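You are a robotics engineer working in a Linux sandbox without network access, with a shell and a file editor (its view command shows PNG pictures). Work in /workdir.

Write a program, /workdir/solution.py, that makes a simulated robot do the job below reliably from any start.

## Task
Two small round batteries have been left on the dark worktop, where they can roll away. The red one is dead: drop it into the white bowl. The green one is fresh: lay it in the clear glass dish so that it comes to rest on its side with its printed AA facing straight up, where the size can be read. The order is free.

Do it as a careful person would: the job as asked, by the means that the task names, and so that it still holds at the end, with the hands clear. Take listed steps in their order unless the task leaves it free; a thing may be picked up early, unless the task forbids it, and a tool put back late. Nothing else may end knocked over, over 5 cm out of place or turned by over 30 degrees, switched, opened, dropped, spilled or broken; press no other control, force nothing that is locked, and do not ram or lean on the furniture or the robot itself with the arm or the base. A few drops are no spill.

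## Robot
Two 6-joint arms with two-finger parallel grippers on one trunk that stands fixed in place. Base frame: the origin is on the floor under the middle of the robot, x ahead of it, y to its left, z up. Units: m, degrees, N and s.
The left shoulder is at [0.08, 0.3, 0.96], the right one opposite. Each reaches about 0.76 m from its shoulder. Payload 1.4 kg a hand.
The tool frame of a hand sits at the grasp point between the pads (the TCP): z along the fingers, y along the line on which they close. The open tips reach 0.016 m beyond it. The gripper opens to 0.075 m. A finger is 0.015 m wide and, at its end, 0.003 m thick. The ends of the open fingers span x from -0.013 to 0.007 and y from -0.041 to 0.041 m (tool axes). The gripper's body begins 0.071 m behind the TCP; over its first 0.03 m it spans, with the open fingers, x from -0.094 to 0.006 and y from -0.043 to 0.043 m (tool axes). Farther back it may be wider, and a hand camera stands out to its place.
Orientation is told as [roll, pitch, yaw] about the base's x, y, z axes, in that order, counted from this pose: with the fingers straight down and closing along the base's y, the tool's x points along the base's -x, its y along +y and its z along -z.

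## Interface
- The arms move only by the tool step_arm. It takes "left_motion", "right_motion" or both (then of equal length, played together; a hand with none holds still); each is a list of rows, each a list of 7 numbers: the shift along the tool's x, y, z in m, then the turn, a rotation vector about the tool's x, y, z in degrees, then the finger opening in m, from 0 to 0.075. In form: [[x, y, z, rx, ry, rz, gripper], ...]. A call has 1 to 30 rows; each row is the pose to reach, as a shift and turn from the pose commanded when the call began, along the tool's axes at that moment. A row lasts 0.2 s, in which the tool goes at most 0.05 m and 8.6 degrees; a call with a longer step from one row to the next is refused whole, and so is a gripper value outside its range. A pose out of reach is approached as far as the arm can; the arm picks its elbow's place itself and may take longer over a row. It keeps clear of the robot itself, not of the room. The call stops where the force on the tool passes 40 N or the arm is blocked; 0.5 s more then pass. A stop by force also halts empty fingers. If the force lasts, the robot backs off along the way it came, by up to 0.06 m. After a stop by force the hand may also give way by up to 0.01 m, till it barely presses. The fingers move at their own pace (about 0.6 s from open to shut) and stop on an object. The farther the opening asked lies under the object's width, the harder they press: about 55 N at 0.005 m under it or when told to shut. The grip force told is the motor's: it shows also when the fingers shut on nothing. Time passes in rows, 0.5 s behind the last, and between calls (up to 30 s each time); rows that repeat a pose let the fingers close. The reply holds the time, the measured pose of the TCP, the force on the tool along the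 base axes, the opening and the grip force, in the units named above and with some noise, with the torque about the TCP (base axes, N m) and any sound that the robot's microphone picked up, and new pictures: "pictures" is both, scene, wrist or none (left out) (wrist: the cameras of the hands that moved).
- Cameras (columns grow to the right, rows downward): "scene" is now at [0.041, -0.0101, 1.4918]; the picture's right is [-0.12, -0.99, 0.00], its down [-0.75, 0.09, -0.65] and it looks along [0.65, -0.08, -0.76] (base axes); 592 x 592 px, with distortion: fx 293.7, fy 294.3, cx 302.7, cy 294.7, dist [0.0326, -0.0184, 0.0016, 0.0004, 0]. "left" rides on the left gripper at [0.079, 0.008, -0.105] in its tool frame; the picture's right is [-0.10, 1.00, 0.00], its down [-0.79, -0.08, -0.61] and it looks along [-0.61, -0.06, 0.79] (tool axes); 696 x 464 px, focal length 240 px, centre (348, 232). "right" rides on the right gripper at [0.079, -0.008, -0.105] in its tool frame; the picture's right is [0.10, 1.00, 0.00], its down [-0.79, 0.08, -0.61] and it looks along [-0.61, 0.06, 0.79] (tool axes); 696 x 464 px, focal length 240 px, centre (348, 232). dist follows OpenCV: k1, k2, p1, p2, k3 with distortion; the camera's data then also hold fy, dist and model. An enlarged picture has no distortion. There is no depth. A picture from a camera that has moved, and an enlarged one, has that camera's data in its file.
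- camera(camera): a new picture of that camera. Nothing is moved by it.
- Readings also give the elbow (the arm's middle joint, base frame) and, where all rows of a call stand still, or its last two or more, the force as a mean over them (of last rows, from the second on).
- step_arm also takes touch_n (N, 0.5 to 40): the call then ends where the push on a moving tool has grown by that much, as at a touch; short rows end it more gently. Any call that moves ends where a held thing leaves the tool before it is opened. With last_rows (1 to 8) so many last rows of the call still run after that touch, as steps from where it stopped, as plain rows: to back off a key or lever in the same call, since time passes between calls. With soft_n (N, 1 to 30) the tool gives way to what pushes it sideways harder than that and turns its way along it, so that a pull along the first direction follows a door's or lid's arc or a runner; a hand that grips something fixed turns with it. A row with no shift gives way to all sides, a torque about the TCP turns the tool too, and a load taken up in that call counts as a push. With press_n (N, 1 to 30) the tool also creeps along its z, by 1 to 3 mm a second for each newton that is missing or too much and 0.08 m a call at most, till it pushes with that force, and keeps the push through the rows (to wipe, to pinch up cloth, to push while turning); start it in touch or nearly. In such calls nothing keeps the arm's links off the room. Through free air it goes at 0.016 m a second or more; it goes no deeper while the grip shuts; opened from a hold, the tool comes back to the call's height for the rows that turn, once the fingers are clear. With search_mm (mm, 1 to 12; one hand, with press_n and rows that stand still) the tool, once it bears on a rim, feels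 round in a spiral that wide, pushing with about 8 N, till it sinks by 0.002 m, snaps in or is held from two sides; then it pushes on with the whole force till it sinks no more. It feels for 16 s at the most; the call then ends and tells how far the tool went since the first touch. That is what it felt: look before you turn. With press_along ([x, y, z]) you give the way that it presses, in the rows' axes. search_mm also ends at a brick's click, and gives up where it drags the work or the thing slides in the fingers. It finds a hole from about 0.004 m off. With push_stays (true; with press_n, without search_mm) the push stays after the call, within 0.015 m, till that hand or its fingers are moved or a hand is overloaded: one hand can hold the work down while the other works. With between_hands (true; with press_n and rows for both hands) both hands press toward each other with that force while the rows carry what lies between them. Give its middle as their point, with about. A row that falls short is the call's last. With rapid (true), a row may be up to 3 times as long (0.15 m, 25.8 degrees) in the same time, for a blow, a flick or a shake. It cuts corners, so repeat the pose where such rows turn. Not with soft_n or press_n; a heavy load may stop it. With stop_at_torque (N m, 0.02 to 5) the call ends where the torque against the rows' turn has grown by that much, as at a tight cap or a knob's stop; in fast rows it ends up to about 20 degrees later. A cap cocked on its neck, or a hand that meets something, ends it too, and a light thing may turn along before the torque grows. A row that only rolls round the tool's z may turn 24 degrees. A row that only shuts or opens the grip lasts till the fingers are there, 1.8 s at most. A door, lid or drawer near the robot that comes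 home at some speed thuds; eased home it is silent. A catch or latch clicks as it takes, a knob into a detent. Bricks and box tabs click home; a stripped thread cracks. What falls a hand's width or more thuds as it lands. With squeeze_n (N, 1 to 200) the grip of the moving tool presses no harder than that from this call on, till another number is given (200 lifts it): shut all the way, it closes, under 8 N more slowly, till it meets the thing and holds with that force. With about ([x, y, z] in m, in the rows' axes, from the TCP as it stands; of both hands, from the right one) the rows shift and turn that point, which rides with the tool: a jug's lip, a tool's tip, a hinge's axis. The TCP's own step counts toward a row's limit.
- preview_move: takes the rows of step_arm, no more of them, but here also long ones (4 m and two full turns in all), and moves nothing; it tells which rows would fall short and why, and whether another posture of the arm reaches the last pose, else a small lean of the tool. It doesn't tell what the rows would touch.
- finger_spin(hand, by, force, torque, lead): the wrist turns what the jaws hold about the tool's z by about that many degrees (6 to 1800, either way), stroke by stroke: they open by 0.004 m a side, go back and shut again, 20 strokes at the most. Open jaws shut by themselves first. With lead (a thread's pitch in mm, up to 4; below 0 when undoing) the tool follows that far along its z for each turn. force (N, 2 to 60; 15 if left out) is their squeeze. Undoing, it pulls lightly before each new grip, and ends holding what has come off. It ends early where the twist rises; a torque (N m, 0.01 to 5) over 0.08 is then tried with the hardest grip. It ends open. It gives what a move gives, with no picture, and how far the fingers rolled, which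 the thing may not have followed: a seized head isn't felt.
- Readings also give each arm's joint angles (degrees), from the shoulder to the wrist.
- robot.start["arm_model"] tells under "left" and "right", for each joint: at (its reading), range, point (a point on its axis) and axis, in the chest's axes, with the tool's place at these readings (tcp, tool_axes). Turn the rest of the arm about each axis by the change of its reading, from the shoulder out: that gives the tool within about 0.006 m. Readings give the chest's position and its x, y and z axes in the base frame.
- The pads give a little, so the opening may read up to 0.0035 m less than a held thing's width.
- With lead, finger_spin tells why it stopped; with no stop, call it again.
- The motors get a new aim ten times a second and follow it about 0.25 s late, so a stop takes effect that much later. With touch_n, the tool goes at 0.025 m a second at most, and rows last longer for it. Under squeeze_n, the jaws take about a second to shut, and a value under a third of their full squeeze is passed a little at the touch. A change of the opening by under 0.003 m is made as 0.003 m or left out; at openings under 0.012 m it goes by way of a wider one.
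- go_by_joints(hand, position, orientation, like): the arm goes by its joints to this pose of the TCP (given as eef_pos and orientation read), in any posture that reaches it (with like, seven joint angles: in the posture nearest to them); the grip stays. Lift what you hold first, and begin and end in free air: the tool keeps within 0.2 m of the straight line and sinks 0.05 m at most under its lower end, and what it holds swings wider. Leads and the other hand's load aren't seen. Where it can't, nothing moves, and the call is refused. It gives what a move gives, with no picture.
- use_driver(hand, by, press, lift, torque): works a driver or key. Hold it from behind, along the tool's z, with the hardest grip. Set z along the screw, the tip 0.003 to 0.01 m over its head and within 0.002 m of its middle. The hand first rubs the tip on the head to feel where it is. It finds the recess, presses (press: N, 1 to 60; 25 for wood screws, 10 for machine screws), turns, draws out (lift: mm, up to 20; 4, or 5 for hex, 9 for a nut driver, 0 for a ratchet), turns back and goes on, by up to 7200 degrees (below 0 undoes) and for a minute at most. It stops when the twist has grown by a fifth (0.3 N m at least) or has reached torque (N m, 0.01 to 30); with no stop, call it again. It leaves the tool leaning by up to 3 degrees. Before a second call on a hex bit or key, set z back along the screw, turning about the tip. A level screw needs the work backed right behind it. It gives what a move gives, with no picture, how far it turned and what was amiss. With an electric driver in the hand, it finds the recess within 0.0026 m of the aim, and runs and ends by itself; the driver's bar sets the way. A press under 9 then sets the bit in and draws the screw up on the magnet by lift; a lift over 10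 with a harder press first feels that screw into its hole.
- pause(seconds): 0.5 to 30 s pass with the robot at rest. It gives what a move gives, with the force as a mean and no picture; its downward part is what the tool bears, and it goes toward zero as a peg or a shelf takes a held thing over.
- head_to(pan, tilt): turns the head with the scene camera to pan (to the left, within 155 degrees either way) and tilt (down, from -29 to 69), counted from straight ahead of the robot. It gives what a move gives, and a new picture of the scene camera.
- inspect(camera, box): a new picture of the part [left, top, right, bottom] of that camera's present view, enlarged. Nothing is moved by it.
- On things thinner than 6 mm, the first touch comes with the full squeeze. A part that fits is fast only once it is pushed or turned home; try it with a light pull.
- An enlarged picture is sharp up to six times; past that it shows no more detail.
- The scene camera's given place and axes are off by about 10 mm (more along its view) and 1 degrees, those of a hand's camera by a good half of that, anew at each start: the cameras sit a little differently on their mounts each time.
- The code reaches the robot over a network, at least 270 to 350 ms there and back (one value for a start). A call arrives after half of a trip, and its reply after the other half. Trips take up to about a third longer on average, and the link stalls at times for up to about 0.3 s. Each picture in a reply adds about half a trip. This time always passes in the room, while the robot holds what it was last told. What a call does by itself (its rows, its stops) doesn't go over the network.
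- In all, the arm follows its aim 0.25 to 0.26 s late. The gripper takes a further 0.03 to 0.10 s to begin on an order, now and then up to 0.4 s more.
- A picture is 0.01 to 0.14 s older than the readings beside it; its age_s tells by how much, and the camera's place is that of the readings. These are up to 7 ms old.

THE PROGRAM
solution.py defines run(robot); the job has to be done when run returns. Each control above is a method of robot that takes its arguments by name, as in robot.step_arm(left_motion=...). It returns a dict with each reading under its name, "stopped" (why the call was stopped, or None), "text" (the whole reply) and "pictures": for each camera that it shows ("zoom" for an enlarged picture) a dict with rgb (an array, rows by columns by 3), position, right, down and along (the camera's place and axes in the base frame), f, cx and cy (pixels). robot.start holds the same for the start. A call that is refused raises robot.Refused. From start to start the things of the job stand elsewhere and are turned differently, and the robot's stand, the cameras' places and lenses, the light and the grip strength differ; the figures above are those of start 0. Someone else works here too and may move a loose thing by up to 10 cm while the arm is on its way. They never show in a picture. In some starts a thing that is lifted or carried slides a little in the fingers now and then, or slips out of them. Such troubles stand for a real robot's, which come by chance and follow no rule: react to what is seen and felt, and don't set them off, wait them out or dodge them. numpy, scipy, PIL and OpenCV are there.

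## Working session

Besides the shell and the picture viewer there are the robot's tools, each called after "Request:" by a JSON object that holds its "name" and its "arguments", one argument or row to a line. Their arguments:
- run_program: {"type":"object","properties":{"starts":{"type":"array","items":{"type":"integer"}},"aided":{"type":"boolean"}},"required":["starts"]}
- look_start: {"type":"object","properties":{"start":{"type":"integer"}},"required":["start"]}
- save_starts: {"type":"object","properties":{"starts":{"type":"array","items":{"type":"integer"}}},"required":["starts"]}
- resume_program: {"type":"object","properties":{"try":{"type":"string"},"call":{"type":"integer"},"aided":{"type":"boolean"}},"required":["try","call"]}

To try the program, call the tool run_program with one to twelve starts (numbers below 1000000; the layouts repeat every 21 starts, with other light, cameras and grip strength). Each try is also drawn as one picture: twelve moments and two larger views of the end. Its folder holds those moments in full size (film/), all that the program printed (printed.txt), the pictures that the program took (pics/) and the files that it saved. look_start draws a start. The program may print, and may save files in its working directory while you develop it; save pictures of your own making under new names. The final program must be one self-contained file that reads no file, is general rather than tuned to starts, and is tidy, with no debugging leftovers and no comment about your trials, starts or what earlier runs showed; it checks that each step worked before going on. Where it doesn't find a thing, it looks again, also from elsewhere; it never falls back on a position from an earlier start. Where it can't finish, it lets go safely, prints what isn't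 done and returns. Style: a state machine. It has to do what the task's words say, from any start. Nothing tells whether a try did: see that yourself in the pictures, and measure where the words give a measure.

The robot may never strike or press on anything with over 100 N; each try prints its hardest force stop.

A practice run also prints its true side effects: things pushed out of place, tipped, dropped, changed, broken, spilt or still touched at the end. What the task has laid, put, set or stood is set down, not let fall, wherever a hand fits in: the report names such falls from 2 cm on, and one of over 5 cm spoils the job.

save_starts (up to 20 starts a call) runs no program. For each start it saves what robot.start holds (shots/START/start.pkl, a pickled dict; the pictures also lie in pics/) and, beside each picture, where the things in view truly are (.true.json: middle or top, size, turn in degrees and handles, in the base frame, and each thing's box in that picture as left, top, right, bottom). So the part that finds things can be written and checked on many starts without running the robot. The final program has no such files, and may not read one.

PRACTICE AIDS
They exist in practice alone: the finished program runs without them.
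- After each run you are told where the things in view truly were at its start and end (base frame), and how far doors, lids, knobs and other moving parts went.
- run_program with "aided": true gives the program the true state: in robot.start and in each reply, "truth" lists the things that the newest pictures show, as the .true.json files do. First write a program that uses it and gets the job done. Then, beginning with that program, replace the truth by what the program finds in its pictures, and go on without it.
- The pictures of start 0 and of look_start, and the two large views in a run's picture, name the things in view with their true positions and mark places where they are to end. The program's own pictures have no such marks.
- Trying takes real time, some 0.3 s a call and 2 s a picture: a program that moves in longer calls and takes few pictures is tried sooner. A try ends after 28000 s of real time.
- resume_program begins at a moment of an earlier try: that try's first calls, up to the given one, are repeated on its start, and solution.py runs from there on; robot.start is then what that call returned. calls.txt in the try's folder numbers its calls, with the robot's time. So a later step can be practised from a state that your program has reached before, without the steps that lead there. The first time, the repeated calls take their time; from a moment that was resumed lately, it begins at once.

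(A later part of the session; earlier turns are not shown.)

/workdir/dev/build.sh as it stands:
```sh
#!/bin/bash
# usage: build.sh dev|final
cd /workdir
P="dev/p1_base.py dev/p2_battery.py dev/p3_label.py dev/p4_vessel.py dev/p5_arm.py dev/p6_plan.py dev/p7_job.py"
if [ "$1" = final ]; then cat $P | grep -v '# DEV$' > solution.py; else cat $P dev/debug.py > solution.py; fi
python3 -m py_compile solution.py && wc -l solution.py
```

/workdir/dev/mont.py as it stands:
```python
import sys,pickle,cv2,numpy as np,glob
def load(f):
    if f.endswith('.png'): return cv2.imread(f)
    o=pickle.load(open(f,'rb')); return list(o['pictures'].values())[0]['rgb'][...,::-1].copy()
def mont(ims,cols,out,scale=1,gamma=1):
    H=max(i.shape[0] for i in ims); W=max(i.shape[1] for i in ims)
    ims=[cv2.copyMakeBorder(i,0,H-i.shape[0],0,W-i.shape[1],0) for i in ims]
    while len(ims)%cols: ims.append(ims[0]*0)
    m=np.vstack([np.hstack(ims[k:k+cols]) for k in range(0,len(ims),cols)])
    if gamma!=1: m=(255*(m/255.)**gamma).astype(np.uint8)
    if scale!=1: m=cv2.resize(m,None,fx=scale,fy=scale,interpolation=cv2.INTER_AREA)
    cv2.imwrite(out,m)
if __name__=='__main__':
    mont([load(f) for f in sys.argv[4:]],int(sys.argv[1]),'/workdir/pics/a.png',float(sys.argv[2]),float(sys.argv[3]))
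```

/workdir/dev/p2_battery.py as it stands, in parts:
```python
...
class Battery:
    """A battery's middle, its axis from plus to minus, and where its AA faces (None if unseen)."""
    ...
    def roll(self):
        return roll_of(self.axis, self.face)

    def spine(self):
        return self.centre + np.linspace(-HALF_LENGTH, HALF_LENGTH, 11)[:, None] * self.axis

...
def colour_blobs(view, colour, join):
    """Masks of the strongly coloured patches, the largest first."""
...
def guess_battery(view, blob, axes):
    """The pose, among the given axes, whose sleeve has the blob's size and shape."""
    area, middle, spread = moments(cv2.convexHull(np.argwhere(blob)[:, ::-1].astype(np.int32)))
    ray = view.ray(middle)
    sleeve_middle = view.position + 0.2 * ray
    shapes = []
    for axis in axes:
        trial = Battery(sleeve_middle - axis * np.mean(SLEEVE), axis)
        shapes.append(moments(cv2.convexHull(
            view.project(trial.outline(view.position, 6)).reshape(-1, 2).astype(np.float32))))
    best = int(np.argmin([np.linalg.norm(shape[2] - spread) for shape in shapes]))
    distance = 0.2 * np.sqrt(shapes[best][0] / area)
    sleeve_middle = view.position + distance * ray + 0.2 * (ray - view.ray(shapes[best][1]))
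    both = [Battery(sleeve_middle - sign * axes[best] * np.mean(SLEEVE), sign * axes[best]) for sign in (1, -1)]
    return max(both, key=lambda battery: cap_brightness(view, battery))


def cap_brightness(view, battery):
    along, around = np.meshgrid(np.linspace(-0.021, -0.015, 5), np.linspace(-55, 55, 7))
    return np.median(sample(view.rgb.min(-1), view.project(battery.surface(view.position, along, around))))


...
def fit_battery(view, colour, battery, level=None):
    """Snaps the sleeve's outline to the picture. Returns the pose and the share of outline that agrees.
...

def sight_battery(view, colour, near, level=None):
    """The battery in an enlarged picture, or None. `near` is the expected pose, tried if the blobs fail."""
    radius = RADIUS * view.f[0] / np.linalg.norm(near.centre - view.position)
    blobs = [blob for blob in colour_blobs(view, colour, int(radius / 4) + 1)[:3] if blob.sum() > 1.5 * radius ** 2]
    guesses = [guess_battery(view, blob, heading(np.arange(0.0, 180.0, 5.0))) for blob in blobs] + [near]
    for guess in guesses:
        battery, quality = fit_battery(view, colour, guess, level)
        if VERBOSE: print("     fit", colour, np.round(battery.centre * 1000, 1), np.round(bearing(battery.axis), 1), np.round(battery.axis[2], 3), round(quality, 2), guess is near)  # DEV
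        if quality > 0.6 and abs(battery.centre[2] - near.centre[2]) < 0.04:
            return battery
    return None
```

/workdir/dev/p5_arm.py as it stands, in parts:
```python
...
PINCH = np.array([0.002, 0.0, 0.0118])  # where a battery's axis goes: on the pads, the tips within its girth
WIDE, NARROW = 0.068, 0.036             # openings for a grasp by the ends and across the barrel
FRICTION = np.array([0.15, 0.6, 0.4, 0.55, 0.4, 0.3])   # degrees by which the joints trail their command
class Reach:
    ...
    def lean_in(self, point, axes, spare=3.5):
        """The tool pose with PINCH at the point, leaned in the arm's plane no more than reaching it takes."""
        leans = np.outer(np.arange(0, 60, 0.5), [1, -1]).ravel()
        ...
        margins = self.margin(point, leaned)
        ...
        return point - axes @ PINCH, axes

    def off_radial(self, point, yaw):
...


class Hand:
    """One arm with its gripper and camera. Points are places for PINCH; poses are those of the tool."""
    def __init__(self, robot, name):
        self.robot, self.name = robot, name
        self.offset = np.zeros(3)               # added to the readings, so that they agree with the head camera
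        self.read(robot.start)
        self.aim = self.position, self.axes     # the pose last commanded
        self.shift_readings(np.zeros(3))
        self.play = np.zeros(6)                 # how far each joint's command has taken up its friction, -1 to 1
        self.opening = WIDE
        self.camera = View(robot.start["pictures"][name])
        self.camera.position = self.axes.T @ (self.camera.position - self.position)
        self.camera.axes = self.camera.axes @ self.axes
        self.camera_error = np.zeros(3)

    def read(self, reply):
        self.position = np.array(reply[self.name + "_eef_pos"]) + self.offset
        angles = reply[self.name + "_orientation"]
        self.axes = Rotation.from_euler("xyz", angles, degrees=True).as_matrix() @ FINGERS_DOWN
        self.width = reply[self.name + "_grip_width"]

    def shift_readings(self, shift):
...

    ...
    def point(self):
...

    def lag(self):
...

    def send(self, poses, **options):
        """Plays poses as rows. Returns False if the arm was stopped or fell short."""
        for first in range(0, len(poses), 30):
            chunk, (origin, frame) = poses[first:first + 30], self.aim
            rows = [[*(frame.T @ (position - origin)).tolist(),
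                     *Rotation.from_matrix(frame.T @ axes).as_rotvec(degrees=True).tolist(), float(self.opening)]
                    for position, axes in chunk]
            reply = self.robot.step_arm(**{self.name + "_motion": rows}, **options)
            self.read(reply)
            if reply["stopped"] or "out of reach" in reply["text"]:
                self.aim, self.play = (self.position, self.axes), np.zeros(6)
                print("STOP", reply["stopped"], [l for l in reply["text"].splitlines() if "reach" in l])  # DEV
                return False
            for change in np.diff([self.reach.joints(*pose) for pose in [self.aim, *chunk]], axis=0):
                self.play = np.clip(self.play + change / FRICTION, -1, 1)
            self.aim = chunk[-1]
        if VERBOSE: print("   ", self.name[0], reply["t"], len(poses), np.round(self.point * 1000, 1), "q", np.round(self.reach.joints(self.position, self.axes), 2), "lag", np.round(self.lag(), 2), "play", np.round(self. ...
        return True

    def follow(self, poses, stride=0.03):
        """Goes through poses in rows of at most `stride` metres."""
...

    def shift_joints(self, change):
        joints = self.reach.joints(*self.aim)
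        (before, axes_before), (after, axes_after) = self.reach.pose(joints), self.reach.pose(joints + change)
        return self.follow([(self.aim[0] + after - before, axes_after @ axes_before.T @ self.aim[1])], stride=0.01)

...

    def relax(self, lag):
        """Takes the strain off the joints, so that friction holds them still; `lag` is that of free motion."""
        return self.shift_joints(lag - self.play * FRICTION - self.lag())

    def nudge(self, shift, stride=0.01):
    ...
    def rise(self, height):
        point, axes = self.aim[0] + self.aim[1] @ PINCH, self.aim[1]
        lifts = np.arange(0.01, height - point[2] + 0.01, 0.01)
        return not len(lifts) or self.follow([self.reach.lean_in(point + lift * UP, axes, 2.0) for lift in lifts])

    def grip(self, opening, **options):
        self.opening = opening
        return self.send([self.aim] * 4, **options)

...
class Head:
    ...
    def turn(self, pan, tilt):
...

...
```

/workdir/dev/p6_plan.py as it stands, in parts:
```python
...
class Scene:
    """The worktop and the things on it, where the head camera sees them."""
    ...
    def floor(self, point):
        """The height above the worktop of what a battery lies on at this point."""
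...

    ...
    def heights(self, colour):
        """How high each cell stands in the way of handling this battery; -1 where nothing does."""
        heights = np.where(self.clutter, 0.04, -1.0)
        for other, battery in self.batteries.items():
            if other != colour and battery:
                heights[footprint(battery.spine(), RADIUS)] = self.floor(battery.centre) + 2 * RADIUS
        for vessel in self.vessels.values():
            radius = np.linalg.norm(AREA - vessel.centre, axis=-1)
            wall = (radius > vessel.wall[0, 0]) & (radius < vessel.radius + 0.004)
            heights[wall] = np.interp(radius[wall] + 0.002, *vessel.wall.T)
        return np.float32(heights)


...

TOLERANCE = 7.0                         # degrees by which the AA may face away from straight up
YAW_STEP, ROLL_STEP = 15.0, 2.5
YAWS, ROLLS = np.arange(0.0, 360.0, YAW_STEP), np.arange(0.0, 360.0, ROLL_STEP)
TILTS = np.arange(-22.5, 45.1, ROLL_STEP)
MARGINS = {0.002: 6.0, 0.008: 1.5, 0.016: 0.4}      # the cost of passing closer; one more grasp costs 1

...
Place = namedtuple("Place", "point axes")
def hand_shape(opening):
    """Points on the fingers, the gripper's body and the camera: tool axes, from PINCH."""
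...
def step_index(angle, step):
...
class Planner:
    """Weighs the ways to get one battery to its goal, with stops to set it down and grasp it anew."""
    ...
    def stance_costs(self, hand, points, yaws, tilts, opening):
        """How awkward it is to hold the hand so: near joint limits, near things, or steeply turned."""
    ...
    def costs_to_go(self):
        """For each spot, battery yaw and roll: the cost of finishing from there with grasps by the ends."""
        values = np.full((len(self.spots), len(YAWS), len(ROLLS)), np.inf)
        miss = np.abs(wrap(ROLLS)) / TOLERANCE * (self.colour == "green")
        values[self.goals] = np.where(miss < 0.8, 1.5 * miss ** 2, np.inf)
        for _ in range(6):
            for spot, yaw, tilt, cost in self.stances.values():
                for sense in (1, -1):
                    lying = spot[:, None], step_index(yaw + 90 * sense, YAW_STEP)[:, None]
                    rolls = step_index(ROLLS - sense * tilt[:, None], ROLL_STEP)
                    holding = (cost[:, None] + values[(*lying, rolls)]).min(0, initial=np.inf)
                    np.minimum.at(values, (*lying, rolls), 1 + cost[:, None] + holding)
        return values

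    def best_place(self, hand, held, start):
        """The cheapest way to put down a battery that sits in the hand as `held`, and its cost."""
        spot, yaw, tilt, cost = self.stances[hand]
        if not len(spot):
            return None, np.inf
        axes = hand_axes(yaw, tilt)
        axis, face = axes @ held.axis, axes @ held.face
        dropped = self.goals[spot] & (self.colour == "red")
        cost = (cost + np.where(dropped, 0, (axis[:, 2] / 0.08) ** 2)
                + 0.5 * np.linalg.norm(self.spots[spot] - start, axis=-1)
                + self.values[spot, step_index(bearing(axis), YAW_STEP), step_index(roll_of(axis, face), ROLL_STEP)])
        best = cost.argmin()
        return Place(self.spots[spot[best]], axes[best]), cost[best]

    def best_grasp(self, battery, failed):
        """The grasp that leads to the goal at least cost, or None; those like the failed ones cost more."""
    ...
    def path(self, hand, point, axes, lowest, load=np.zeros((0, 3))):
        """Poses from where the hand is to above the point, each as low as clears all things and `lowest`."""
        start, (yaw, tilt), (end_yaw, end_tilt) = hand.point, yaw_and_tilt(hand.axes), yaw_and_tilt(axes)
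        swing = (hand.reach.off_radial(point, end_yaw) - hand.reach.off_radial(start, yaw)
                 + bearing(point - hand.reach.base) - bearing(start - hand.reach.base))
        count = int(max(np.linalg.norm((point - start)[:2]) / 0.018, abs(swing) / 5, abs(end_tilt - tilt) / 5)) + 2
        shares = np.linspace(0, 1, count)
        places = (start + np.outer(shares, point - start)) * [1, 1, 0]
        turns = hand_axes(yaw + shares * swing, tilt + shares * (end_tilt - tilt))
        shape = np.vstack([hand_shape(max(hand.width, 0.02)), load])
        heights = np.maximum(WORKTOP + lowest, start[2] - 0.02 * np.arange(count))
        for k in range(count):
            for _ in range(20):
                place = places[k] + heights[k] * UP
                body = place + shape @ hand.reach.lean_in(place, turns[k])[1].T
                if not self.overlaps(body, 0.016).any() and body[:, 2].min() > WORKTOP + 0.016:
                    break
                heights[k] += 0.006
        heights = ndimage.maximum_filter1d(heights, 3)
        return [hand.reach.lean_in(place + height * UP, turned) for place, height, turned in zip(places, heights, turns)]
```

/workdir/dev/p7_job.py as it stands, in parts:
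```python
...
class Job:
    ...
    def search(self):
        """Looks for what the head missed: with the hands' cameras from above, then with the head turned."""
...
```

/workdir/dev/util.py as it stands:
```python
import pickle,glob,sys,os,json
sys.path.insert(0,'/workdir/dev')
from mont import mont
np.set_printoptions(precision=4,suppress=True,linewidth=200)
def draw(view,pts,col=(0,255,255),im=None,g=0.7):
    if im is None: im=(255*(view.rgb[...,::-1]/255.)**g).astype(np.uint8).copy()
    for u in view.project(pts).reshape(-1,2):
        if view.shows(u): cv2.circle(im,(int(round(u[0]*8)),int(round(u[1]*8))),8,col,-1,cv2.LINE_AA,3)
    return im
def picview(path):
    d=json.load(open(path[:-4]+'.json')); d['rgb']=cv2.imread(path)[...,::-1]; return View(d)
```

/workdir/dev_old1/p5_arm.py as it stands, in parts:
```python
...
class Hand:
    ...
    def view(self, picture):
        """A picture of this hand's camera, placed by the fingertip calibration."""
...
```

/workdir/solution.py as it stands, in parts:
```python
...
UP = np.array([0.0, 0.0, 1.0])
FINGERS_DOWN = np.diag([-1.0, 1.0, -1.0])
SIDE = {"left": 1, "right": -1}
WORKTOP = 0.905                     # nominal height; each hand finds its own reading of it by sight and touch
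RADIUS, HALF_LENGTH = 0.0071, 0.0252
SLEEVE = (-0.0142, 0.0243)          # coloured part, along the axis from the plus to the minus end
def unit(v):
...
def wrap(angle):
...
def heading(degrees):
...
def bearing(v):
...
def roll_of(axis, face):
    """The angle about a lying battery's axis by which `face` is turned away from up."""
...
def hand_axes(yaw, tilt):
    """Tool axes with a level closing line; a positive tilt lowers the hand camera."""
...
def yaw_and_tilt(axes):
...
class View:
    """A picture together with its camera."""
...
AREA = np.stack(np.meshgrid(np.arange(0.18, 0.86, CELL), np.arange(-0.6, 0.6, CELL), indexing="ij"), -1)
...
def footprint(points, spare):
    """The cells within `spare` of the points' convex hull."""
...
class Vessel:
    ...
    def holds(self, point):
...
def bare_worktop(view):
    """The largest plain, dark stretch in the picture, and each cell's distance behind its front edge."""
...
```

```bash
cd /workdir; python3 - <<'E'
import re,glob
import numpy as np
# pairs of (roll read, truth tilt) in benches
for f in ['runs/010_start22/log.txt']:
    L=open(f).read().splitlines()
    last=None
    for i,l in enumerate(L):
        m=re.search(r'roll (-?[\d.]+) (True|False)',l)
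        if m: last=(i,m.group(1),m.group(2)); print(i,'roll',m.group(1),m.group(2),end=' | ')
        if l.startswith('=='): print('\n',l,L[i+1].strip()[:60],end=' :: ')
E
python3 - <<'E'
import json,glob
for s in list(range(21))+[43]:
    f=glob.glob(f'/workdir/shots/{s}/pics/*scene.true.json')
    if f: print(s,[(t['tilt'],t['size']) for t in json.load(open(f[0]))['things'] if t['name']=='aa battery'],end='; ')
E
```

```text
 == PREPARE None truth [0.506, -0.115, 0.912] -100.0 tilt 0 [0.905, 0.919] :: 
 == SURVEY None truth [0.506, -0.115, 0.912] -100.0 tilt 0 [0.905, 0.919] :: 27 roll 43.9 True | 
 == PLAN None truth [0.506, -0.115, 0.912] -100.0 tilt 0 [0.905, 0.919] :: 
 == APPROACH red truth [0.506, -0.115, 0.912] -100.0 tilt 0 [0.905, 0.919] :: 
 == WITHDRAW red truth [0.506, -0.115, 0.912] -100.0 tilt 0 [0.905, 0.919] :: 
 == SURVEY red truth [0.506, -0.115, 0.912] -100.0 tilt 0 [0.905, 0.919] :: 57 roll 45.0 True | 
 == SURVEY red truth [0.506, -0.115, 0.912] -100.0 tilt 0 [0.905, 0.919] :: 70 roll 43.9 True | 
 == PLAN red truth [0.506, -0.115, 0.912] -100.0 tilt 0 [0.905, 0.919] :: 
 == APPROACH red truth [0.506, -0.115, 0.912] -100.0 tilt 0 [0.905, 0.919] :: 
 == GRASP red truth [0.506, -0.115, 0.912] -100.0 tilt 0 [0.905, 0.919] :: 
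 == CARRY red truth [0.506, -0.115, 0.912] -100.0 tilt 0 [0.905, 0.919] :: 
 == RELEASE red truth [0.506, -0.115, 0.912] -100.0 tilt 0 [0.905, 0.919] :: 
 == WITHDRAW red truth [0.506, -0.115, 0.912] -100.0 tilt 0 [0.905, 0.919] :: 
 == SURVEY red truth [0.506, -0.115, 0.912] -100.0 tilt 0 [0.905, 0.919] :: 154 roll 43.9 True | 
 == PLAN red truth [0.506, -0.115, 0.912] -100.0 tilt 0 [0.905, 0.919] :: 
 == APPROACH green truth [0.506, -0.115, 0.912] -100.0 tilt 0 [0.905, 0.919] :: 170 roll 44.1 True | 
 == WITHDRAW green truth [0.506, -0.115, 0.912] -100.0 tilt 0 [0.905, 0.919] :: 
 == SURVEY green truth [0.506, -0.115, 0.912] -100.0 tilt 0 [0.905, 0.919] :: 186 roll 44.0 True | 
 == SURVEY green truth [0.506, -0.115, 0.912] -100.0 tilt 0 [0.905, 0.919] :: 198 roll 44.0 True | 
 == PLAN green truth [0.506, -0.115, 0.912] -100.0 tilt 0 [0.905, 0.919] :: 
 == APPROACH green truth [0.506, -0.115, 0.912] -100.0 tilt 0 [0.905, 0.919] :: 213 roll 43.1 True | 
 == WITHDRAW green truth [0.506, -0.115, 0.912] -100.0 tilt 0 [0.905, 0.919] :: 
 == SURVEY green truth [0.506, -0.115, 0.912] -100.0 tilt 0 [0.905, 0.919] :: 229 roll 45.0 True | 
 == SURVEY green truth [0.506, -0.115, 0.912] -100.0 tilt 0 [0.905, 0.919] :: 241 roll 45.0 True | 
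 == PLAN green truth [0.506, -0.115, 0.912] -100.0 tilt 0 [0.905, 0.919] :: 
 == APPROACH green truth [0.506, -0.115, 0.912] -100.0 tilt 0 [0.905, 0.919] :: 256 roll 43.2 True | 
 == WITHDRAW green truth [0.506, -0.115, 0.912] -100.0 tilt 0 [0.905, 0.919] :: 
 == SURVEY green truth [0.506, -0.115, 0.912] -100.0 tilt 0 [0.905, 0.919] :: 272 roll 44.0 True | 
 == SURVEY green truth [0.506, -0.115, 0.912] -100.0 tilt 0 [0.905, 0.919] :: 284 roll 44.0 True | 
 == PLAN green truth [0.506, -0.115, 0.912] -100.0 tilt 0 [0.905, 0.919] :: 
 == APPROACH green truth [0.506, -0.115, 0.912] -100.0 tilt 0 [0.905, 0.919] :: 299 roll 43.3 True | 
 == GRASP green truth [0.506, -0.115, 0.912] -100.0 tilt 0 [0.905, 0.919] :: 307 roll 41.9 True | 313 roll 41.1 True | 319 roll 40.9 True | 
 == CARRY green truth [0.506, -0.115, 0.912] -99.0 tilt 0 [0.905, 0.92] :: 331 roll 40.1 True | 341 roll 13.0 True | 351 roll 4.7 True | 362 roll -3.0 True | 
 == RELEASE green truth [0.461, -0.32, 0.932] -94.0 tilt 42 [0.921, 0.942] :: 379 roll -4.1 True | 387 roll 40.7 True | 
 == WITHDRAW green truth [0.453, -0.319, 0.917] -94.0 tilt 3 [0.91, 0.925] :: 
 == SURVEY green truth [0.453, -0.319, 0.917] -94.0 tilt 3 [0.91, 0.925] :: 
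 == SEARCH green truth [0.453, -0.319, 0.917] -94.0 tilt 3 [0.91, 0.925] :: 421 roll 44.1 True | 
 == PLAN green truth [0.453, -0.319, 0.917] -94.0 tilt 3 [0.91, 0.925] :: 
 == APPROACH green truth [0.453, -0.319, 0.917] -94.0 tilt 3 [0.91, 0.925] :: 438 roll 39.3 True | 
 == PLAN green truth [0.453, -0.319, 0.917] -94.0 tilt 3 [0.91, 0.925] :: 
 == APPROACH green truth [0.453, -0.319, 0.917] -94.0 tilt 3 [0.91, 0.925] :: 453 roll 38.9 True | 
 == GRASP green truth [0.453, -0.319, 0.917] -94.0 tilt 3 [0.91, 0.925] :: 461 roll 39.1 True | 467 roll 39.1 True | 
 == CARRY green truth [0.449, -0.32, 0.917] -93.0 tilt 16 [0.908, 0.926] :: 
 == RELEASE green truth [0.462, -0.121, 0.936] -34.0 tilt 15 [0.926, 0.947] :: 507 roll 58.5 True | 
 == WITHDRAW green truth [0.464, -0.119, 0.912] -33.0 tilt 14 [0.904, 0.921] :: 
 == SURVEY green truth [0.464, -0.119, 0.912] -33.0 tilt 14 [0.904, 0.921] :: 525 roll 59.7 True | 
 == PLAN green truth [0.464, -0.119, 0.912] -33.0 tilt 14 [0.904, 0.921] :: 
 == APPROACH green truth [0.464, -0.119, 0.912] -33.0 tilt 14 [0.904, 0.921] :: 540 roll 61.3 True | 
 == PLAN green truth [0.464, -0.119, 0.912] -33.0 tilt 14 [0.904, 0.921] :: 
 == APPROACH green truth [0.464, -0.119, 0.912] -33.0 tilt 14 [0.904, 0.921] :: 555 roll 59.9 True | 
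 == GRASP green truth [0.464, -0.119, 0.912] -33.0 tilt 14 [0.904, 0.921] :: 563 roll 59.7 True | 569 roll 60.4 True | 577 roll 59.6 True | 
 == CARRY green truth [0.463, -0.119, 0.912] -33.0 tilt 13 [0.903, 0.921] :: 589 roll 56.8 True | 599 roll 37.8 True | 
 == RELEASE green truth [0.46, -0.117, 0.936] -63.0 tilt 6 [0.927, 0.944] :: 618 roll 36.5 True | 626 roll 27.1 True | 
 == WITHDRAW green truth [0.46, -0.115, 0.912] -63.0 tilt 15 [0.903, 0.921] :: 
 == SURVEY green truth [0.46, -0.115, 0.912] -63.0 tilt 15 [0.903, 0.921] :: 644 roll 31.0 True | 
 == PLAN green truth [0.46, -0.115, 0.912] -63.0 tilt 15 [0.903, 0.921] :: 
 == APPROACH green truth [0.46, -0.115, 0.912] -63.0 tilt 15 [0.903, 0.921] :: 659 roll 27.2 True | 
 == GRASP green truth [0.46, -0.115, 0.912] -63.0 tilt 15 [0.903, 0.921] :: 667 roll 23.3 True | 673 roll 25.7 True | 681 roll 26.2 True | 689 roll 26.6 True | 
 == CARRY green truth [0.461, -0.116, 0.912] -63.0 tilt 13 [0.903, 0.921] :: 701 roll 26.7 True | 711 roll 10.4 True | 721 roll -0.4 True | 
 == RELEASE green truth [0.476, -0.315, 0.935] -93.0 tilt 40 [0.925, 0.946] :: 742 roll -0.6 True | 750 roll 0.2 True | 
 == WITHDRAW green truth [0.477, -0.316, 0.917] -93.0 tilt 39 [0.907, 0.927] :: 
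 == SURVEY green truth [0.477, -0.316, 0.917] -93.0 tilt 39 [0.907, 0.927] :: 
 == SEARCH green truth [0.477, -0.316, 0.917] -93.0 tilt 39 [0.907, 0.927] :: 781 roll 118.1 False | 
 == PLAN green truth [0.477, -0.316, 0.917] -93.0 tilt 39 [0.907, 0.927] :: 
 == APPROACH green truth [0.477, -0.316, 0.917] -93.0 tilt 39 [0.907, 0.927] :: 798 roll 1.7 True | 
 == PLAN green truth [0.477, -0.316, 0.917] -93.0 tilt 39 [0.907, 0.927] :: 
 == FINISH green truth [0.477, -0.316, 0.917] -93.0 tilt 39 [0.907, 0.927] :: 0 [(0, [0.05, 0.014, 0.015]), (0, [0.05, 0.014, 0.015])]; 1 [(0, [0.05, 0.014, 0.015]), (0, [0.05, 0.014, 0.015])]; 2 [(0, [0.05, 0.014, 0.015]), (0, [0.05, 0.014, 0.015])]; 3 [(0, [0.05, 0.014, 0.015]), (0, [0.05, 0.014, 0.015])]; 4 [(0, [0.05, 0.014, 0.015]), (0, [0.05, 0.014, 0.015])]; 5 [(0, [0.05, 0.014, 0.015]), (0, [0.05, 0.014, 0.015])]; 6 [(0, [0.05, 0.014, 0.015]), (0, [0.05, 0.014, 0.015])]; 7 [(0, [0.05, 0.014, 0.015]), (0, [0.05, 0.014, 0.015])]; 8 [(0, [0.05, 0.014, 0.015]), (0, [0.05, 0.014, 0.015])]; 9 [(0, [0.05, 0.014, 0.015]), (0, [0.05, 0.014, 0.015])]; 10 [(0, [0.05, 0.014, 0.015]), (0, [0.05, 0.014, 0.015])]; 11 [(0, [0.05, 0.014, 0.015]), (0, [0.05, 0.014, 0.015])]; 12 [(0, [0.05, 0.014, 0.015]), (0, [0.05, 0.014, 0.015])]; 13 [(0, [0.05, 0.014, 0.015]), (0, [0.05, 0.014, 0.015])]; 14 [(0, [0.05, 0.014, 0.015]), (0, [0.05, 0.014, 0.015])]; 15 [(0, [0.05, 0.014, 0.015]), (0, [0.05, 0.014, 0.015])]; 16 [(0, [0.05, 0.014, 0.015]), (0, [0.05, 0.014, 0.015])]; 17 [(0, [0.05, 0.014, 0.015]), (0, [0.05, 0.014, 0.015])]; 18 [(0, [0.05, 0.014, 0.015]), (0, [0.05, 0.014, 0.015])]; 19 [(0, [0.05, 0.014, 0.015]), (0, [0.05, 0.014, 0.015])]; 20 [(0, [0.05, 0.014, 0.015]), (0, [0.05, 0.014, 0.015])]; 
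```

```bash
cd /workdir; python3 - <<'E'
import re
for f in ['runs/012_start22','runs/012_start28']:
    L=open(f+'/log.txt').read().splitlines()
    cur=None; res=[]
    for i,l in enumerate(L):
        m=re.match(r'\s+# (\d+) inspect right',l)
        if m: cur=[int(m.group(1)),[]]; res.append(cur)
        m=re.match(r'\s+fit green \[(.*)\] (\S+) (\S+) (\S+) (\S+)',l)
        if m and cur: cur[1].append(float(m.group(4)))
    print(f,len(res),[(n,q) for n,q in res if q and max(q)<0.66])
E
ls runs/012_start28/pics | head -8; sed -n 1,12p runs/012_start28/calls.txt
```

```text
runs/012_start22 65 [(220, [0.61]), (229, [0.48, 0.59]), (254, [0.61])]
runs/012_start28 153 [(224, [0.62]), (267, [0.62]), (280, [0.5, 0.61]), (284, [0.5, 0.64]), (350, [0.5, 0.62]), (565, [0.52, 0.64]), (714, [0.5, 0.61]), (716, [0.62]), (722, [0.61]), (737, [0.62])]
000_left.json
000_left.png
000_right.json
000_right.png
000_scene.json
000_scene.png
004_zoom.json
004_zoom.png
1 4.5 s step_arm
2 7.7 s step_arm
3 8.1 s inspect
4 13.9 s step_arm
5 18.4 s step_arm
6 21.6 s step_arm
7 22.0 s inspect
8 27.2 s step_arm
9 28.8 s head_to
10 30.1 s inspect
11 30.8 s inspect
12 40.3 s step_arm
```

```bash
cd /workdir; python3 dev/mont.py 3 0.6 0.8 runs/012_start22/pics/{220,229,254}_zoom.png runs/012_start28/pics/{224,280,350,565,714,722}_zoom.png
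```

```text
[ WARN:0@0.013] global loadsave.cpp:275 findDecoder imread_('runs/012_start22/pics/220_zoom.png'): can't open/read file: check file path/integrity
[ WARN:0@0.013] global loadsave.cpp:275 findDecoder imread_('runs/012_start22/pics/229_zoom.png'): can't open/read file: check file path/integrity
[ WARN:0@0.031] global loadsave.cpp:275 findDecoder imread_('runs/012_start28/pics/224_zoom.png'): can't open/read file: check file path/integrity
[ WARN:0@0.031] global loadsave.cpp:275 findDecoder imread_('runs/012_start28/pics/280_zoom.png'): can't open/read file: check file path/integrity
[ WARN:0@0.031] global loadsave.cpp:275 findDecoder imread_('runs/012_start28/pics/350_zoom.png'): can't open/read file: check file path/integrity
[ WARN:0@0.050] global loadsave.cpp:275 findDecoder imread_('runs/012_start28/pics/714_zoom.png'): can't open/read file: check file path/integrity
[ WARN:0@0.050] global loadsave.cpp:275 findDecoder imread_('runs/012_start28/pics/722_zoom.png'): can't open/read file: check file path/integrity
Traceback (most recent call last):
  File "/workdir/dev/mont.py", line 14, in <module>
    mont([load(f) for f in sys.argv[4:]],int(sys.argv[1]),'/workdir/pics/a.png',float(sys.argv[2]),float(sys.argv[3]))
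    ~~~~^^^^^^^^^^^^^^^^^^^^^^^^^^^^^^^^^^^^^^^^^^^^^^^^^^^^^^^^^^^^^^^^^^^^^^^^^^^^^^^^^^^^^^^^^^^^^^^^^^^^^^^^^^^^^^
  File "/workdir/dev/mont.py", line 6, in mont
    H=max(i.shape[0] for i in ims); W=max(i.shape[1] for i in ims)
  File "/workdir/dev/mont.py", line 6, in <genexpr>
    H=max(i.shape[0] for i in ims); W=max(i.shape[1] for i in ims)
          ^^^^^^^
AttributeError: 'NoneType' object has no attribute 'shape'
```

View /workdir/pics/a.png

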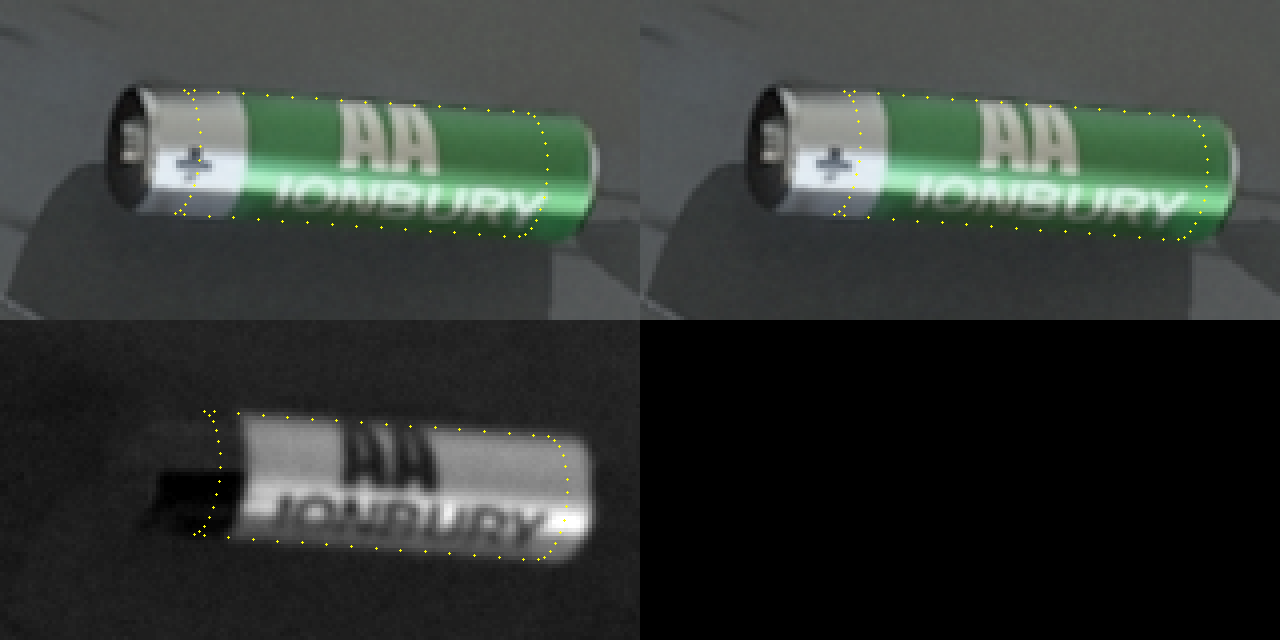

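```bash
cd /workdir; ls runs/012_start28/pics/*.png | xargs -n1 basename | sed -n '1,16p;60,75p' | tr '\n' ' '; echo; grep -n "# " runs/012_start28/log.txt | sed -n '1,14p;58,72p' | awk '{print $3,$4}' | tr '\n' ' '; ls runs/012_start28/pics/*.png | wc -l;  grep -c "# " runs/012_start28/log.txt
```

```text
000_left.png 000_right.png 000_scene.png 004_zoom.png 010_zoom.png 013_scene.png 014_zoom.png 015_zoom.png 019_scene.png 020_zoom.png 022_zoom.png 027_zoom.png 032_zoom.png 038_zoom.png 057_zoom.png 059_zoom.png 304_zoom.png 307_zoom.png 310_zoom.png 314_zoom.png 316_zoom.png 318_zoom.png 320_zoom.png 325_zoom.png 330_zoom.png 347_zoom.png 349_zoom.png 352_zoom.png 356_zoom.png 360_zoom.png 363_zoom.png 368_zoom.png 
3 inspect 7 inspect 9 head_to 10 inspect 11 inspect 14 camera 15 inspect 17 inspect 21 inspect 25 inspect 30 inspect 45 inspect 47 inspect 50 inspect 267 inspect 270 inspect 274 inspect 276 inspect 278 inspect 280 inspect 284 inspect 289 inspect 305 inspect 307 inspect 310 inspect 314 inspect 317 inspect 320 inspect 325 inspect 161
158
```

```bash
cd /workdir; cat > dev/picmap.py <<'E'
import re,glob,sys
def picmap(run):
    calls=[int(m.group(1)) for l in open(run+'/log.txt') if (m:=re.match(r'\s+# (\d+) ',l))]
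    files=sorted([f for f in glob.glob(run+'/pics/*.png') if not f.split('/')[-1].startswith('000')],key=lambda f:int(f.split('/')[-1].split('_')[0]))
    return dict(zip(calls,files))
if __name__=='__main__':
    m=picmap(sys.argv[1]); print(' '.join(m[int(n)] for n in sys.argv[2:]))
E
python3 dev/mont.py 3 0.6 0.8 $(python3 dev/picmap.py runs/012_start22 220 229 254) $(python3 dev/picmap.py runs/012_start28 224 280 350 565 714 722)
```

```text
(no output)
```

View /workdir/pics/a.png

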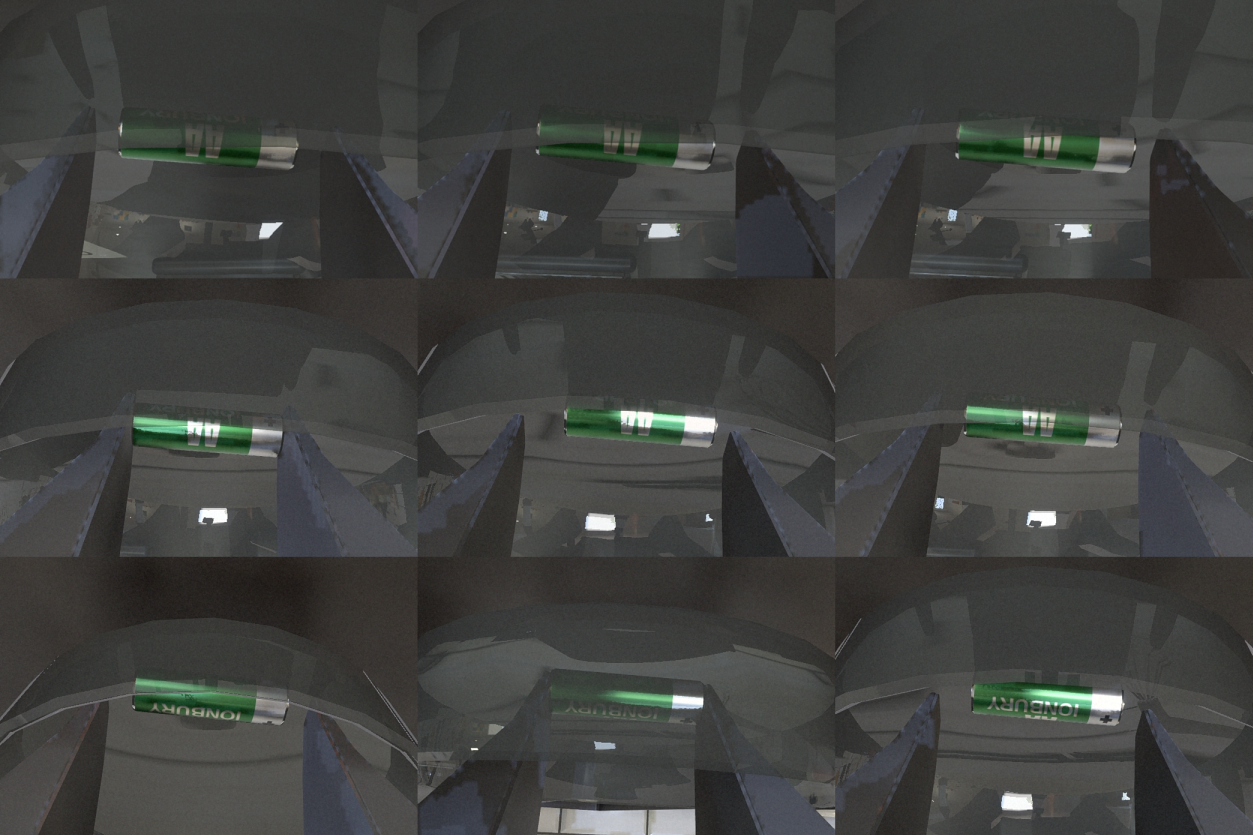

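```bash
cd /workdir; rm -rf dev_old2; cp -r dev dev_old2; python3 - <<'E'
import re
def sub(path, old, new, count=1):
    s=open(path).read()
    assert s.count(old)>=1, (path, old)
    assert count!=1 or s.count(old)==1, (path, old, s.count(old))
    open(path,'w').write(s.replace(old,new))

# ---- battery
sub('dev/p2_battery.py','''    def spine(self):''','''    def reversed(self):
        """The battery whose sleeve lies in the same place, but with plus and minus exchanged."""
        return Battery(self.centre + sum(SLEEVE) * self.axis, -self.axis)

    def spine(self):''')
sub('dev/p2_battery.py','''    both = [Battery(sleeve_middle - sign * axes[best] * np.mean(SLEEVE), sign * axes[best]) for sign in (1, -1)]
    return max(both, key=lambda battery: cap_brightness(view, battery))
''','''    return Battery(sleeve_middle - axes[best] * np.mean(SLEEVE), axes[best])
''')
s=open('dev/p2_battery.py').read()
i=s.index('def sight_battery')
s=s[:i]+'''def sight_battery(view, colour, near, level=None, least_quality=0.6):
    """The battery in an enlarged picture, or None. `near` is the expected pose, tried beside the blobs."""
    radius = RADIUS * view.f[0] / np.linalg.norm(near.centre - view.position)
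    blobs = [blob for blob in colour_blobs(view, colour, int(radius / 4) + 1)[:3] if blob.sum() > 1.5 * radius ** 2]
    guesses = [guess_battery(view, blob, heading(np.arange(0.0, 180.0, 5.0))) for blob in blobs] + [near]
    best = None
    for guess in guesses:
        battery, quality = fit_battery(view, colour, guess, level)
        if VERBOSE: print("     fit", colour, np.round(battery.centre * 1000, 1), np.round(bearing(battery.axis), 1), np.round(battery.axis[2], 3), round(quality, 2), guess is near, "caps", round(cap_brightness(view, battery)), round(cap_brightness(view, battery.reversed())))  # DEV
        if quality > least_quality and abs(battery.centre[2] - near.centre[2]) < 0.04:
            best, least_quality = battery, quality
            if quality > 0.8:
                break
    return best and max(best, best.reversed(), key=lambda battery: cap_brightness(view, battery))
'''
open('dev/p2_battery.py','w').write(s)

# ---- arm
sub('dev/p5_arm.py','''        self.shift_readings(np.zeros(3))
''','''        self.adrift = False                     # whether a stop has left that pose in doubt
        self.shift_readings(np.zeros(3))
''')
sub('dev/p5_arm.py','''        self.width = reply[self.name + "_grip_width"]
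''','''        self.width, self.posture = reply[self.name + "_grip_width"], reply[self.name + "_joint angles"]
''')
sub('dev/p5_arm.py','''                self.aim, self.play = (self.position, self.axes), np.zeros(6)
''','''                self.aim, self.play, self.adrift = (self.position, self.axes), np.zeros(6), True
''')
sub('dev/p5_arm.py','''    def shift_joints(self, change):''','''    def anchor(self):
        """In free air: commands the present pose outright, so that later rows count from a known one."""
        pose, angles = (self.position, self.axes), Rotation.from_matrix(self.axes @ FINGERS_DOWN).as_euler("xyz", True)
        self.adrift = False
        self.read(self.robot.go_by_joints(hand=self.name, position=(self.position - self.offset).tolist(),
                                          orientation=angles.tolist(), like=list(self.posture)))
        self.aim = pose
        if VERBOSE: print("  anchor", np.round(self.point * 1000, 1), np.round(self.lag(), 2))  # DEV

    def course(self, point, axes):
        """Evenly spaced points and tool axes up to these, turning the way round that the wrist can."""
        start, (yaw, tilt), (end_yaw, end_tilt) = self.point, yaw_and_tilt(self.axes), yaw_and_tilt(axes)
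        swing = (self.reach.off_radial(point, end_yaw) - self.reach.off_radial(start, yaw)
                 + bearing(point - self.reach.base) - bearing(start - self.reach.base))
        count = int(max(np.linalg.norm(point - start) / 0.018, abs(swing) / 5, abs(end_tilt - tilt) / 5)) + 2
        shares = np.linspace(0, 1, count)
        return start + np.outer(shares, point - start), hand_axes(yaw + shares * swing, tilt + shares * (end_tilt - tilt))

    def travel(self, point, axes):
        return self.follow([self.reach.lean_in(*stop) for stop in zip(*self.course(point, axes))][1:])

    def shift_joints(self, change):''')
sub('dev/p5_arm.py','''    def relax(self, lag):
        """Takes the strain off the joints, so that friction holds them still; `lag` is that of free motion."""
        return self.shift_joints(lag - self.play * FRICTION - self.lag())
''','''    def steady(self):
        """Takes back the part of the command that friction holds up, so that the joints cannot creep."""
        return self.shift_joints(-self.play * FRICTION)

    def unload(self):
        """Commands the pose that the hand is at, so that it stops pressing on what it touches."""
        return self.shift_joints(-self.lag())
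''')
sub('dev/p5_arm.py','''        lifts = np.arange(0.01, height - point[2] + 0.01, 0.01)
        return not len(lifts) or self.follow([self.reach.lean_in(point + lift * UP, axes, 2.0) for lift in lifts])
''','''        lifts = np.arange(0.01, height - point[2] + 0.01, 0.01)
        risen = not len(lifts) or self.follow([self.reach.lean_in(point + lift * UP, axes, 2.0) for lift in lifts])
        if self.adrift and self.point[2] > WORKTOP + 0.08:
            self.anchor()
        return risen
''')

# ---- plan
sub('dev/p6_plan.py','''        for other, battery in self.batteries.items():
            if other != colour and battery:
                heights[footprint(battery.spine(), RADIUS)] = self.floor(battery.centre) + 2 * RADIUS
''','''        heights[footprint(self.batteries[colour].spine(), 0.02)] = -1.0
        for other, battery in self.batteries.items():
            if other != colour and battery:
                heights[footprint(battery.spine(), RADIUS)] = self.floor(battery.centre) + 2 * RADIUS
''')
sub('dev/p6_plan.py','''TOLERANCE = 7.0                         # degrees by which the AA may face away from straight up
YAW_STEP, ROLL_STEP = 15.0, 2.5
YAWS, ROLLS = np.arange(0.0, 360.0, YAW_STEP), np.arange(0.0, 360.0, ROLL_STEP)
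TILTS = np.arange(-22.5, 45.1, ROLL_STEP)
''','''FLATS, UPPERMOST = 14, 4.0              # a battery settles in so many even rolls; this one has the AA on top
TOLERANCE = 12.0                        # degrees by which the AA may be seen to face away from straight up
YAW_STEP, ROLL_STEP = 15.0, 36.0 / FLATS
YAWS, ROLLS = np.arange(0.0, 360.0, YAW_STEP), ROLL_STEP * np.arange(10 * FLATS)    # rolls count from UPPERMOST
TILTS = ROLL_STEP * np.arange(-9, 18)
''')
sub('dev/p6_plan.py','''        """For each spot, battery yaw and roll: the cost of finishing from there with grasps by the ends."""
        values = np.full((len(self.spots), len(YAWS), len(ROLLS)), np.inf)
        miss = np.abs(wrap(ROLLS)) / TOLERANCE * (self.colour == "green")
        values[self.goals] = np.where(miss < 0.8, 1.5 * miss ** 2, np.inf)
        for _ in range(6):
''','''        """For each spot, yaw and roll in which the battery is let go: the cost of finishing with grasps by the ends."""
        settled = 10 * step_index(ROLLS, 360 / FLATS)
        unsteady = (wrap(ROLLS - ROLLS[settled]) / 7) ** 2 * (self.colour == "green")
        values = np.full((len(self.spots), len(YAWS), len(ROLLS)), np.inf)
        values[self.goals, :, 0 if self.colour == "green" else slice(None)] = 0.0
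        for _ in range(6):
''')
sub('dev/p6_plan.py','''                    holding = (cost[:, None] + values[(*lying, rolls)]).min(0, initial=np.inf)
                    np.minimum.at(values, (*lying, rolls), 1 + cost[:, None] + holding)
        return values
''','''                    holding = (cost[:, None] + unsteady[rolls] + values[(*lying, settled[rolls])]).min(0, initial=np.inf)
                    np.minimum.at(values, (*lying, rolls), 1 + cost[:, None] + holding)
        return values[..., settled] + unsteady
''')
sub('dev/p6_plan.py','''        cost = (cost + np.where(dropped, 0, (axis[:, 2] / 0.08) ** 2)
                + 0.5 * np.linalg.norm(self.spots[spot] - start, axis=-1)
                + self.values[spot, step_index(bearing(axis), YAW_STEP), step_index(roll_of(axis, face), ROLL_STEP)])
        best = cost.argmin()
        return Place(self.spots[spot[best]], axes[best]), cost[best]
''','''        lying = spot, step_index(bearing(axis), YAW_STEP), step_index(roll_of(axis, face) - UPPERMOST, ROLL_STEP)
        cost = (cost + np.where(dropped, 0, (axis[:, 2] / 0.08) ** 2)
                + 0.5 * np.linalg.norm(self.spots[spot] - start, axis=-1) + self.values[lying])
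        best = cost.argmin()
        return Place(self.spots[spot[best]], axes[best]) if np.isfinite(cost[best]) else None, cost[best]
''')
s=open('dev/p6_plan.py').read()
a=s.index('        start, (yaw, tilt), (end_yaw'); b=s.index('        shape = np.vstack([hand_shape(max')
s=s[:a]+'''        places, turns = hand.course(np.r_[point[:2], hand.point[2]], axes)
        places[:, 2] = 0.0
'''+s[b:]
s=s.replace('''        heights = np.maximum(WORKTOP + lowest, start[2] - 0.02 * np.arange(count))
        for k in range(count):''','''        heights = np.maximum(WORKTOP + lowest, hand.point[2] - 0.02 * np.arange(len(places)))
        for k in range(len(places)):''')
open('dev/p6_plan.py','w').write(s)
E
cat > dev/plan_test.py <<'E'
import sys
exec(open('/workdir/solution.py').read()); exec(open('/workdir/dev/util.py').read())
class R: pass
import time
VERBOSE=False
for s in (map(int,sys.argv[1:]) if sys.argv[1:] else range(21)):
    st=pickle.load(open(f'/workdir/shots/{s}/start.pkl','rb')); r=R(); r.start=st
    T=json.load(open(glob.glob(f'/workdir/shots/{s}/pics/*scene*.true.json')[0])); T=T if isinstance(T,list) else T['things']
    hands=[Hand(r,n) for n in SIDE]; sc=Scene(); v=View(st['pictures']['scene'])
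    bare,sc.inland=bare_worktop(v)
    try:
        sc.vessels['red'].centre=np.array([t for t in T if t['name']=='white breakfast bowl'][0]['centre'][:2])
        sc.vessels['green'].centre=np.array([t for t in T if t['name']=='glass dish' and 'centre' in t][0]['centre'][:2])
    except IndexError: print(s,'missing'); continue
    for t in T:
        if t['name']=='aa battery':
            l,tp,rr,bt=t['box']; crop=v.rgb[tp:bt+1,l:rr+1]; c='green' if (crop[...,1]-crop[...,0]).max()>(crop[...,0]-crop[...,1]).max() else 'red'
            ax=heading(t['yaw']); sc.batteries[c]=Battery(np.array(t['centre']),ax,turn(ax,43)@UP)
    sc.clutter=(AREA[...,0]>0.70)
    out=[]
    for c in ('red','green'):
        b=sc.batteries[c]
        if b is None: out.append(c+' none'); continue
        t0=time.time(); pl=Planner(sc,hands,c); t1=time.time()-t0
        for it in range(5):
            g=pl.best_grasp(b,[])
            if g is None: out.append(c+' NO GRASP'); break
            ax=hand_axes(bearing(b.axis)+g.turn,g.tilt); held=Battery(PINCH,ax.T@b.axis,ax.T@b.face)
            p,cost=pl.best_place(g.hand,held,b.centre)
            c0=pl.stance_costs(g.hand,b.centre[None],np.array([bearing(b.axis)+g.turn]),np.array([g.tilt]),g.opening)[0]
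            b=Battery(p.point,p.axes@held.axis,p.axes@held.face)
            out.append(f"{c[0]}:{g.hand.name[0]}{'E' if g.opening==WIDE else 'A'} {g.tilt:.0f}({c0:.1f})>{yaw_and_tilt(p.axes)[1]:.0f}{'*' if sc.vessels[c].holds(p.point) else np.round(p.point[:2],2)}r{b.roll():.0f}({cost:.1f})")
            rl=UPPERMOST+round((b.roll()-UPPERMOST)/(360/14))*360/14; ax=unit(b.axis*[1,1,0]); b=Battery(b.centre,ax,turn(ax,rl)@UP)
            if sc.vessels[c].holds(p.point) and (c=='red' or abs(b.roll())<7): break
        if c=='red': sc.batteries[c]=None
    print(s,len(pl.spots),f'{t1:.1f}s',' | '.join(out))
E
dev/build.sh dev; python3 dev/plan_test.py
```

```text
1231 solution.py
0 20 0.7s r:lE 15(0.0)>15*r43(0.4) | g:rE 44(0.2)>8*r7(1.1)
1 17 0.6s r:lA 44(0.2)>15*r43(0.5) | g:rE 41(0.2)>3*r4(0.3)
2 7 0.2s r:lE 15(0.0)>39*r20(0.8) | g:rE 18(0.1)>31*r30(1.8) | g:rE 10(0.0)>36*r4(0.2)
3 18 0.7s r:lA 31(2.2)>15*r43(0.4) | g:lE 8(0.0)>44[0.46 0.04]r7(1.6) | g:rE 23(0.0)>23*r4(0.1)
4 13 0.5s r:lA 15(0.0)>33*r43(0.4) | g:rE 33(0.6)>44*r33(2.2) | g:rE 10(0.0)>36*r4(0.2)
5 33 1.2s r:lE 15(0.0)>15*r43(0.4) | g:lE 21(0.0)>33[0.42 0.  ]r30(1.5) | g:lE 10(0.0)>36*r4(0.3)
6 24 1.2s r:rA 44(0.2)>44[ 0.42 -0.08]r43(2.2) | r:lE 26(0.1)>15*r45(0.5) | g:rE 15(0.0)>28[ 0.42 -0.08]r30(1.4) | g:rE 5(0.0)>31*r4(0.3)
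7 7 0.3s r:lA 23(0.4)>15*r43(0.4) | g:rE 41(0.2)>3*r4(0.3)
8 26 1.0s r:lA 18(0.0)>15*r43(0.4) | g:rE 36(0.1)>44[ 0.42 -0.04]r35(2.2) | g:rE 8(0.0)>33*r4(0.3)
9 8 0.2s r:lA 44(0.7)>15*r43(0.4) | g:rE 41(0.2)>3*r4(0.3)
10 30 1.1s r:lA 15(0.0)>15*r43(0.4) | g:rE 41(0.2)>3*r4(0.3)
11 36 1.4s r:lE 21(0.1)>15*r38(0.4) | g:rE 44(0.2)>28[0.42 0.  ]r58(2.6) | g:lE -15(0.5)>36*r4(0.3)
12 25 1.1s r:lE 21(0.0)>15*r38(0.4) | g:lE 5(0.5)>18[0.42 0.  ]r30(1.4) | g:rE 36(0.1)>10*r4(0.2)
13 35 1.4s r:lA 33(0.0)>15*r43(0.5) | g:lE 31(0.0)>18[0.5  0.08]r30(1.4) | g:rE 36(0.1)>10*r4(0.2)
14 8 0.1s red NO GRASP | g:rE 39(0.1)>26*r30(2.7) | g:rE 44(0.8)>21*r7(0.8)
15 8 0.1s r:lA 15(0.0)>18*r43(0.4) | g:rE 44(0.2)>33*r33(6.5) | g:rE 44(0.8)>31*r17(4.0) | g:rE 44(0.8)>31*r17(4.0) | g:rE 44(0.8)>31*r17(4.0) | g:rE 44(0.8)>31*r17(4.0)
16 26 1.0s r:lA 23(0.0)>18*r43(0.4) | g:lE 13(0.0)>26[0.46 0.08]r30(1.4) | g:rE 36(0.1)>10*r4(0.1)
17 17 0.5s r:lE 28(0.0)>15*r30(0.4) | g:rE 28(0.1)>15[ 0.5  -0.08]r30(1.4) | g:rE 39(0.1)>13*r4(0.1)
18 17 0.4s r:rA 36(0.1)>36[0.46 0.08]r43(1.8) | r:lE 33(0.0)>18*r40(0.4) | g:rE 18(0.0)>31[ 0.5  -0.12]r30(1.5) | g:rE 10(0.0)>36*r4(0.3)
19 18 0.5s r:lE 21(0.0)>15*r48(0.4) | g:lE 26(0.1)>13[0.46 0.04]r30(1.4) | g:rE 36(0.1)>10*r4(0.1)
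20 15 0.5s r:lA 28(0.0)>18*r43(0.5) | g:rA 31(0.5)>31[ 0.46 -0.04]r43(5.8) | g:rE 44(0.3)>-8*r4(0.9)
```

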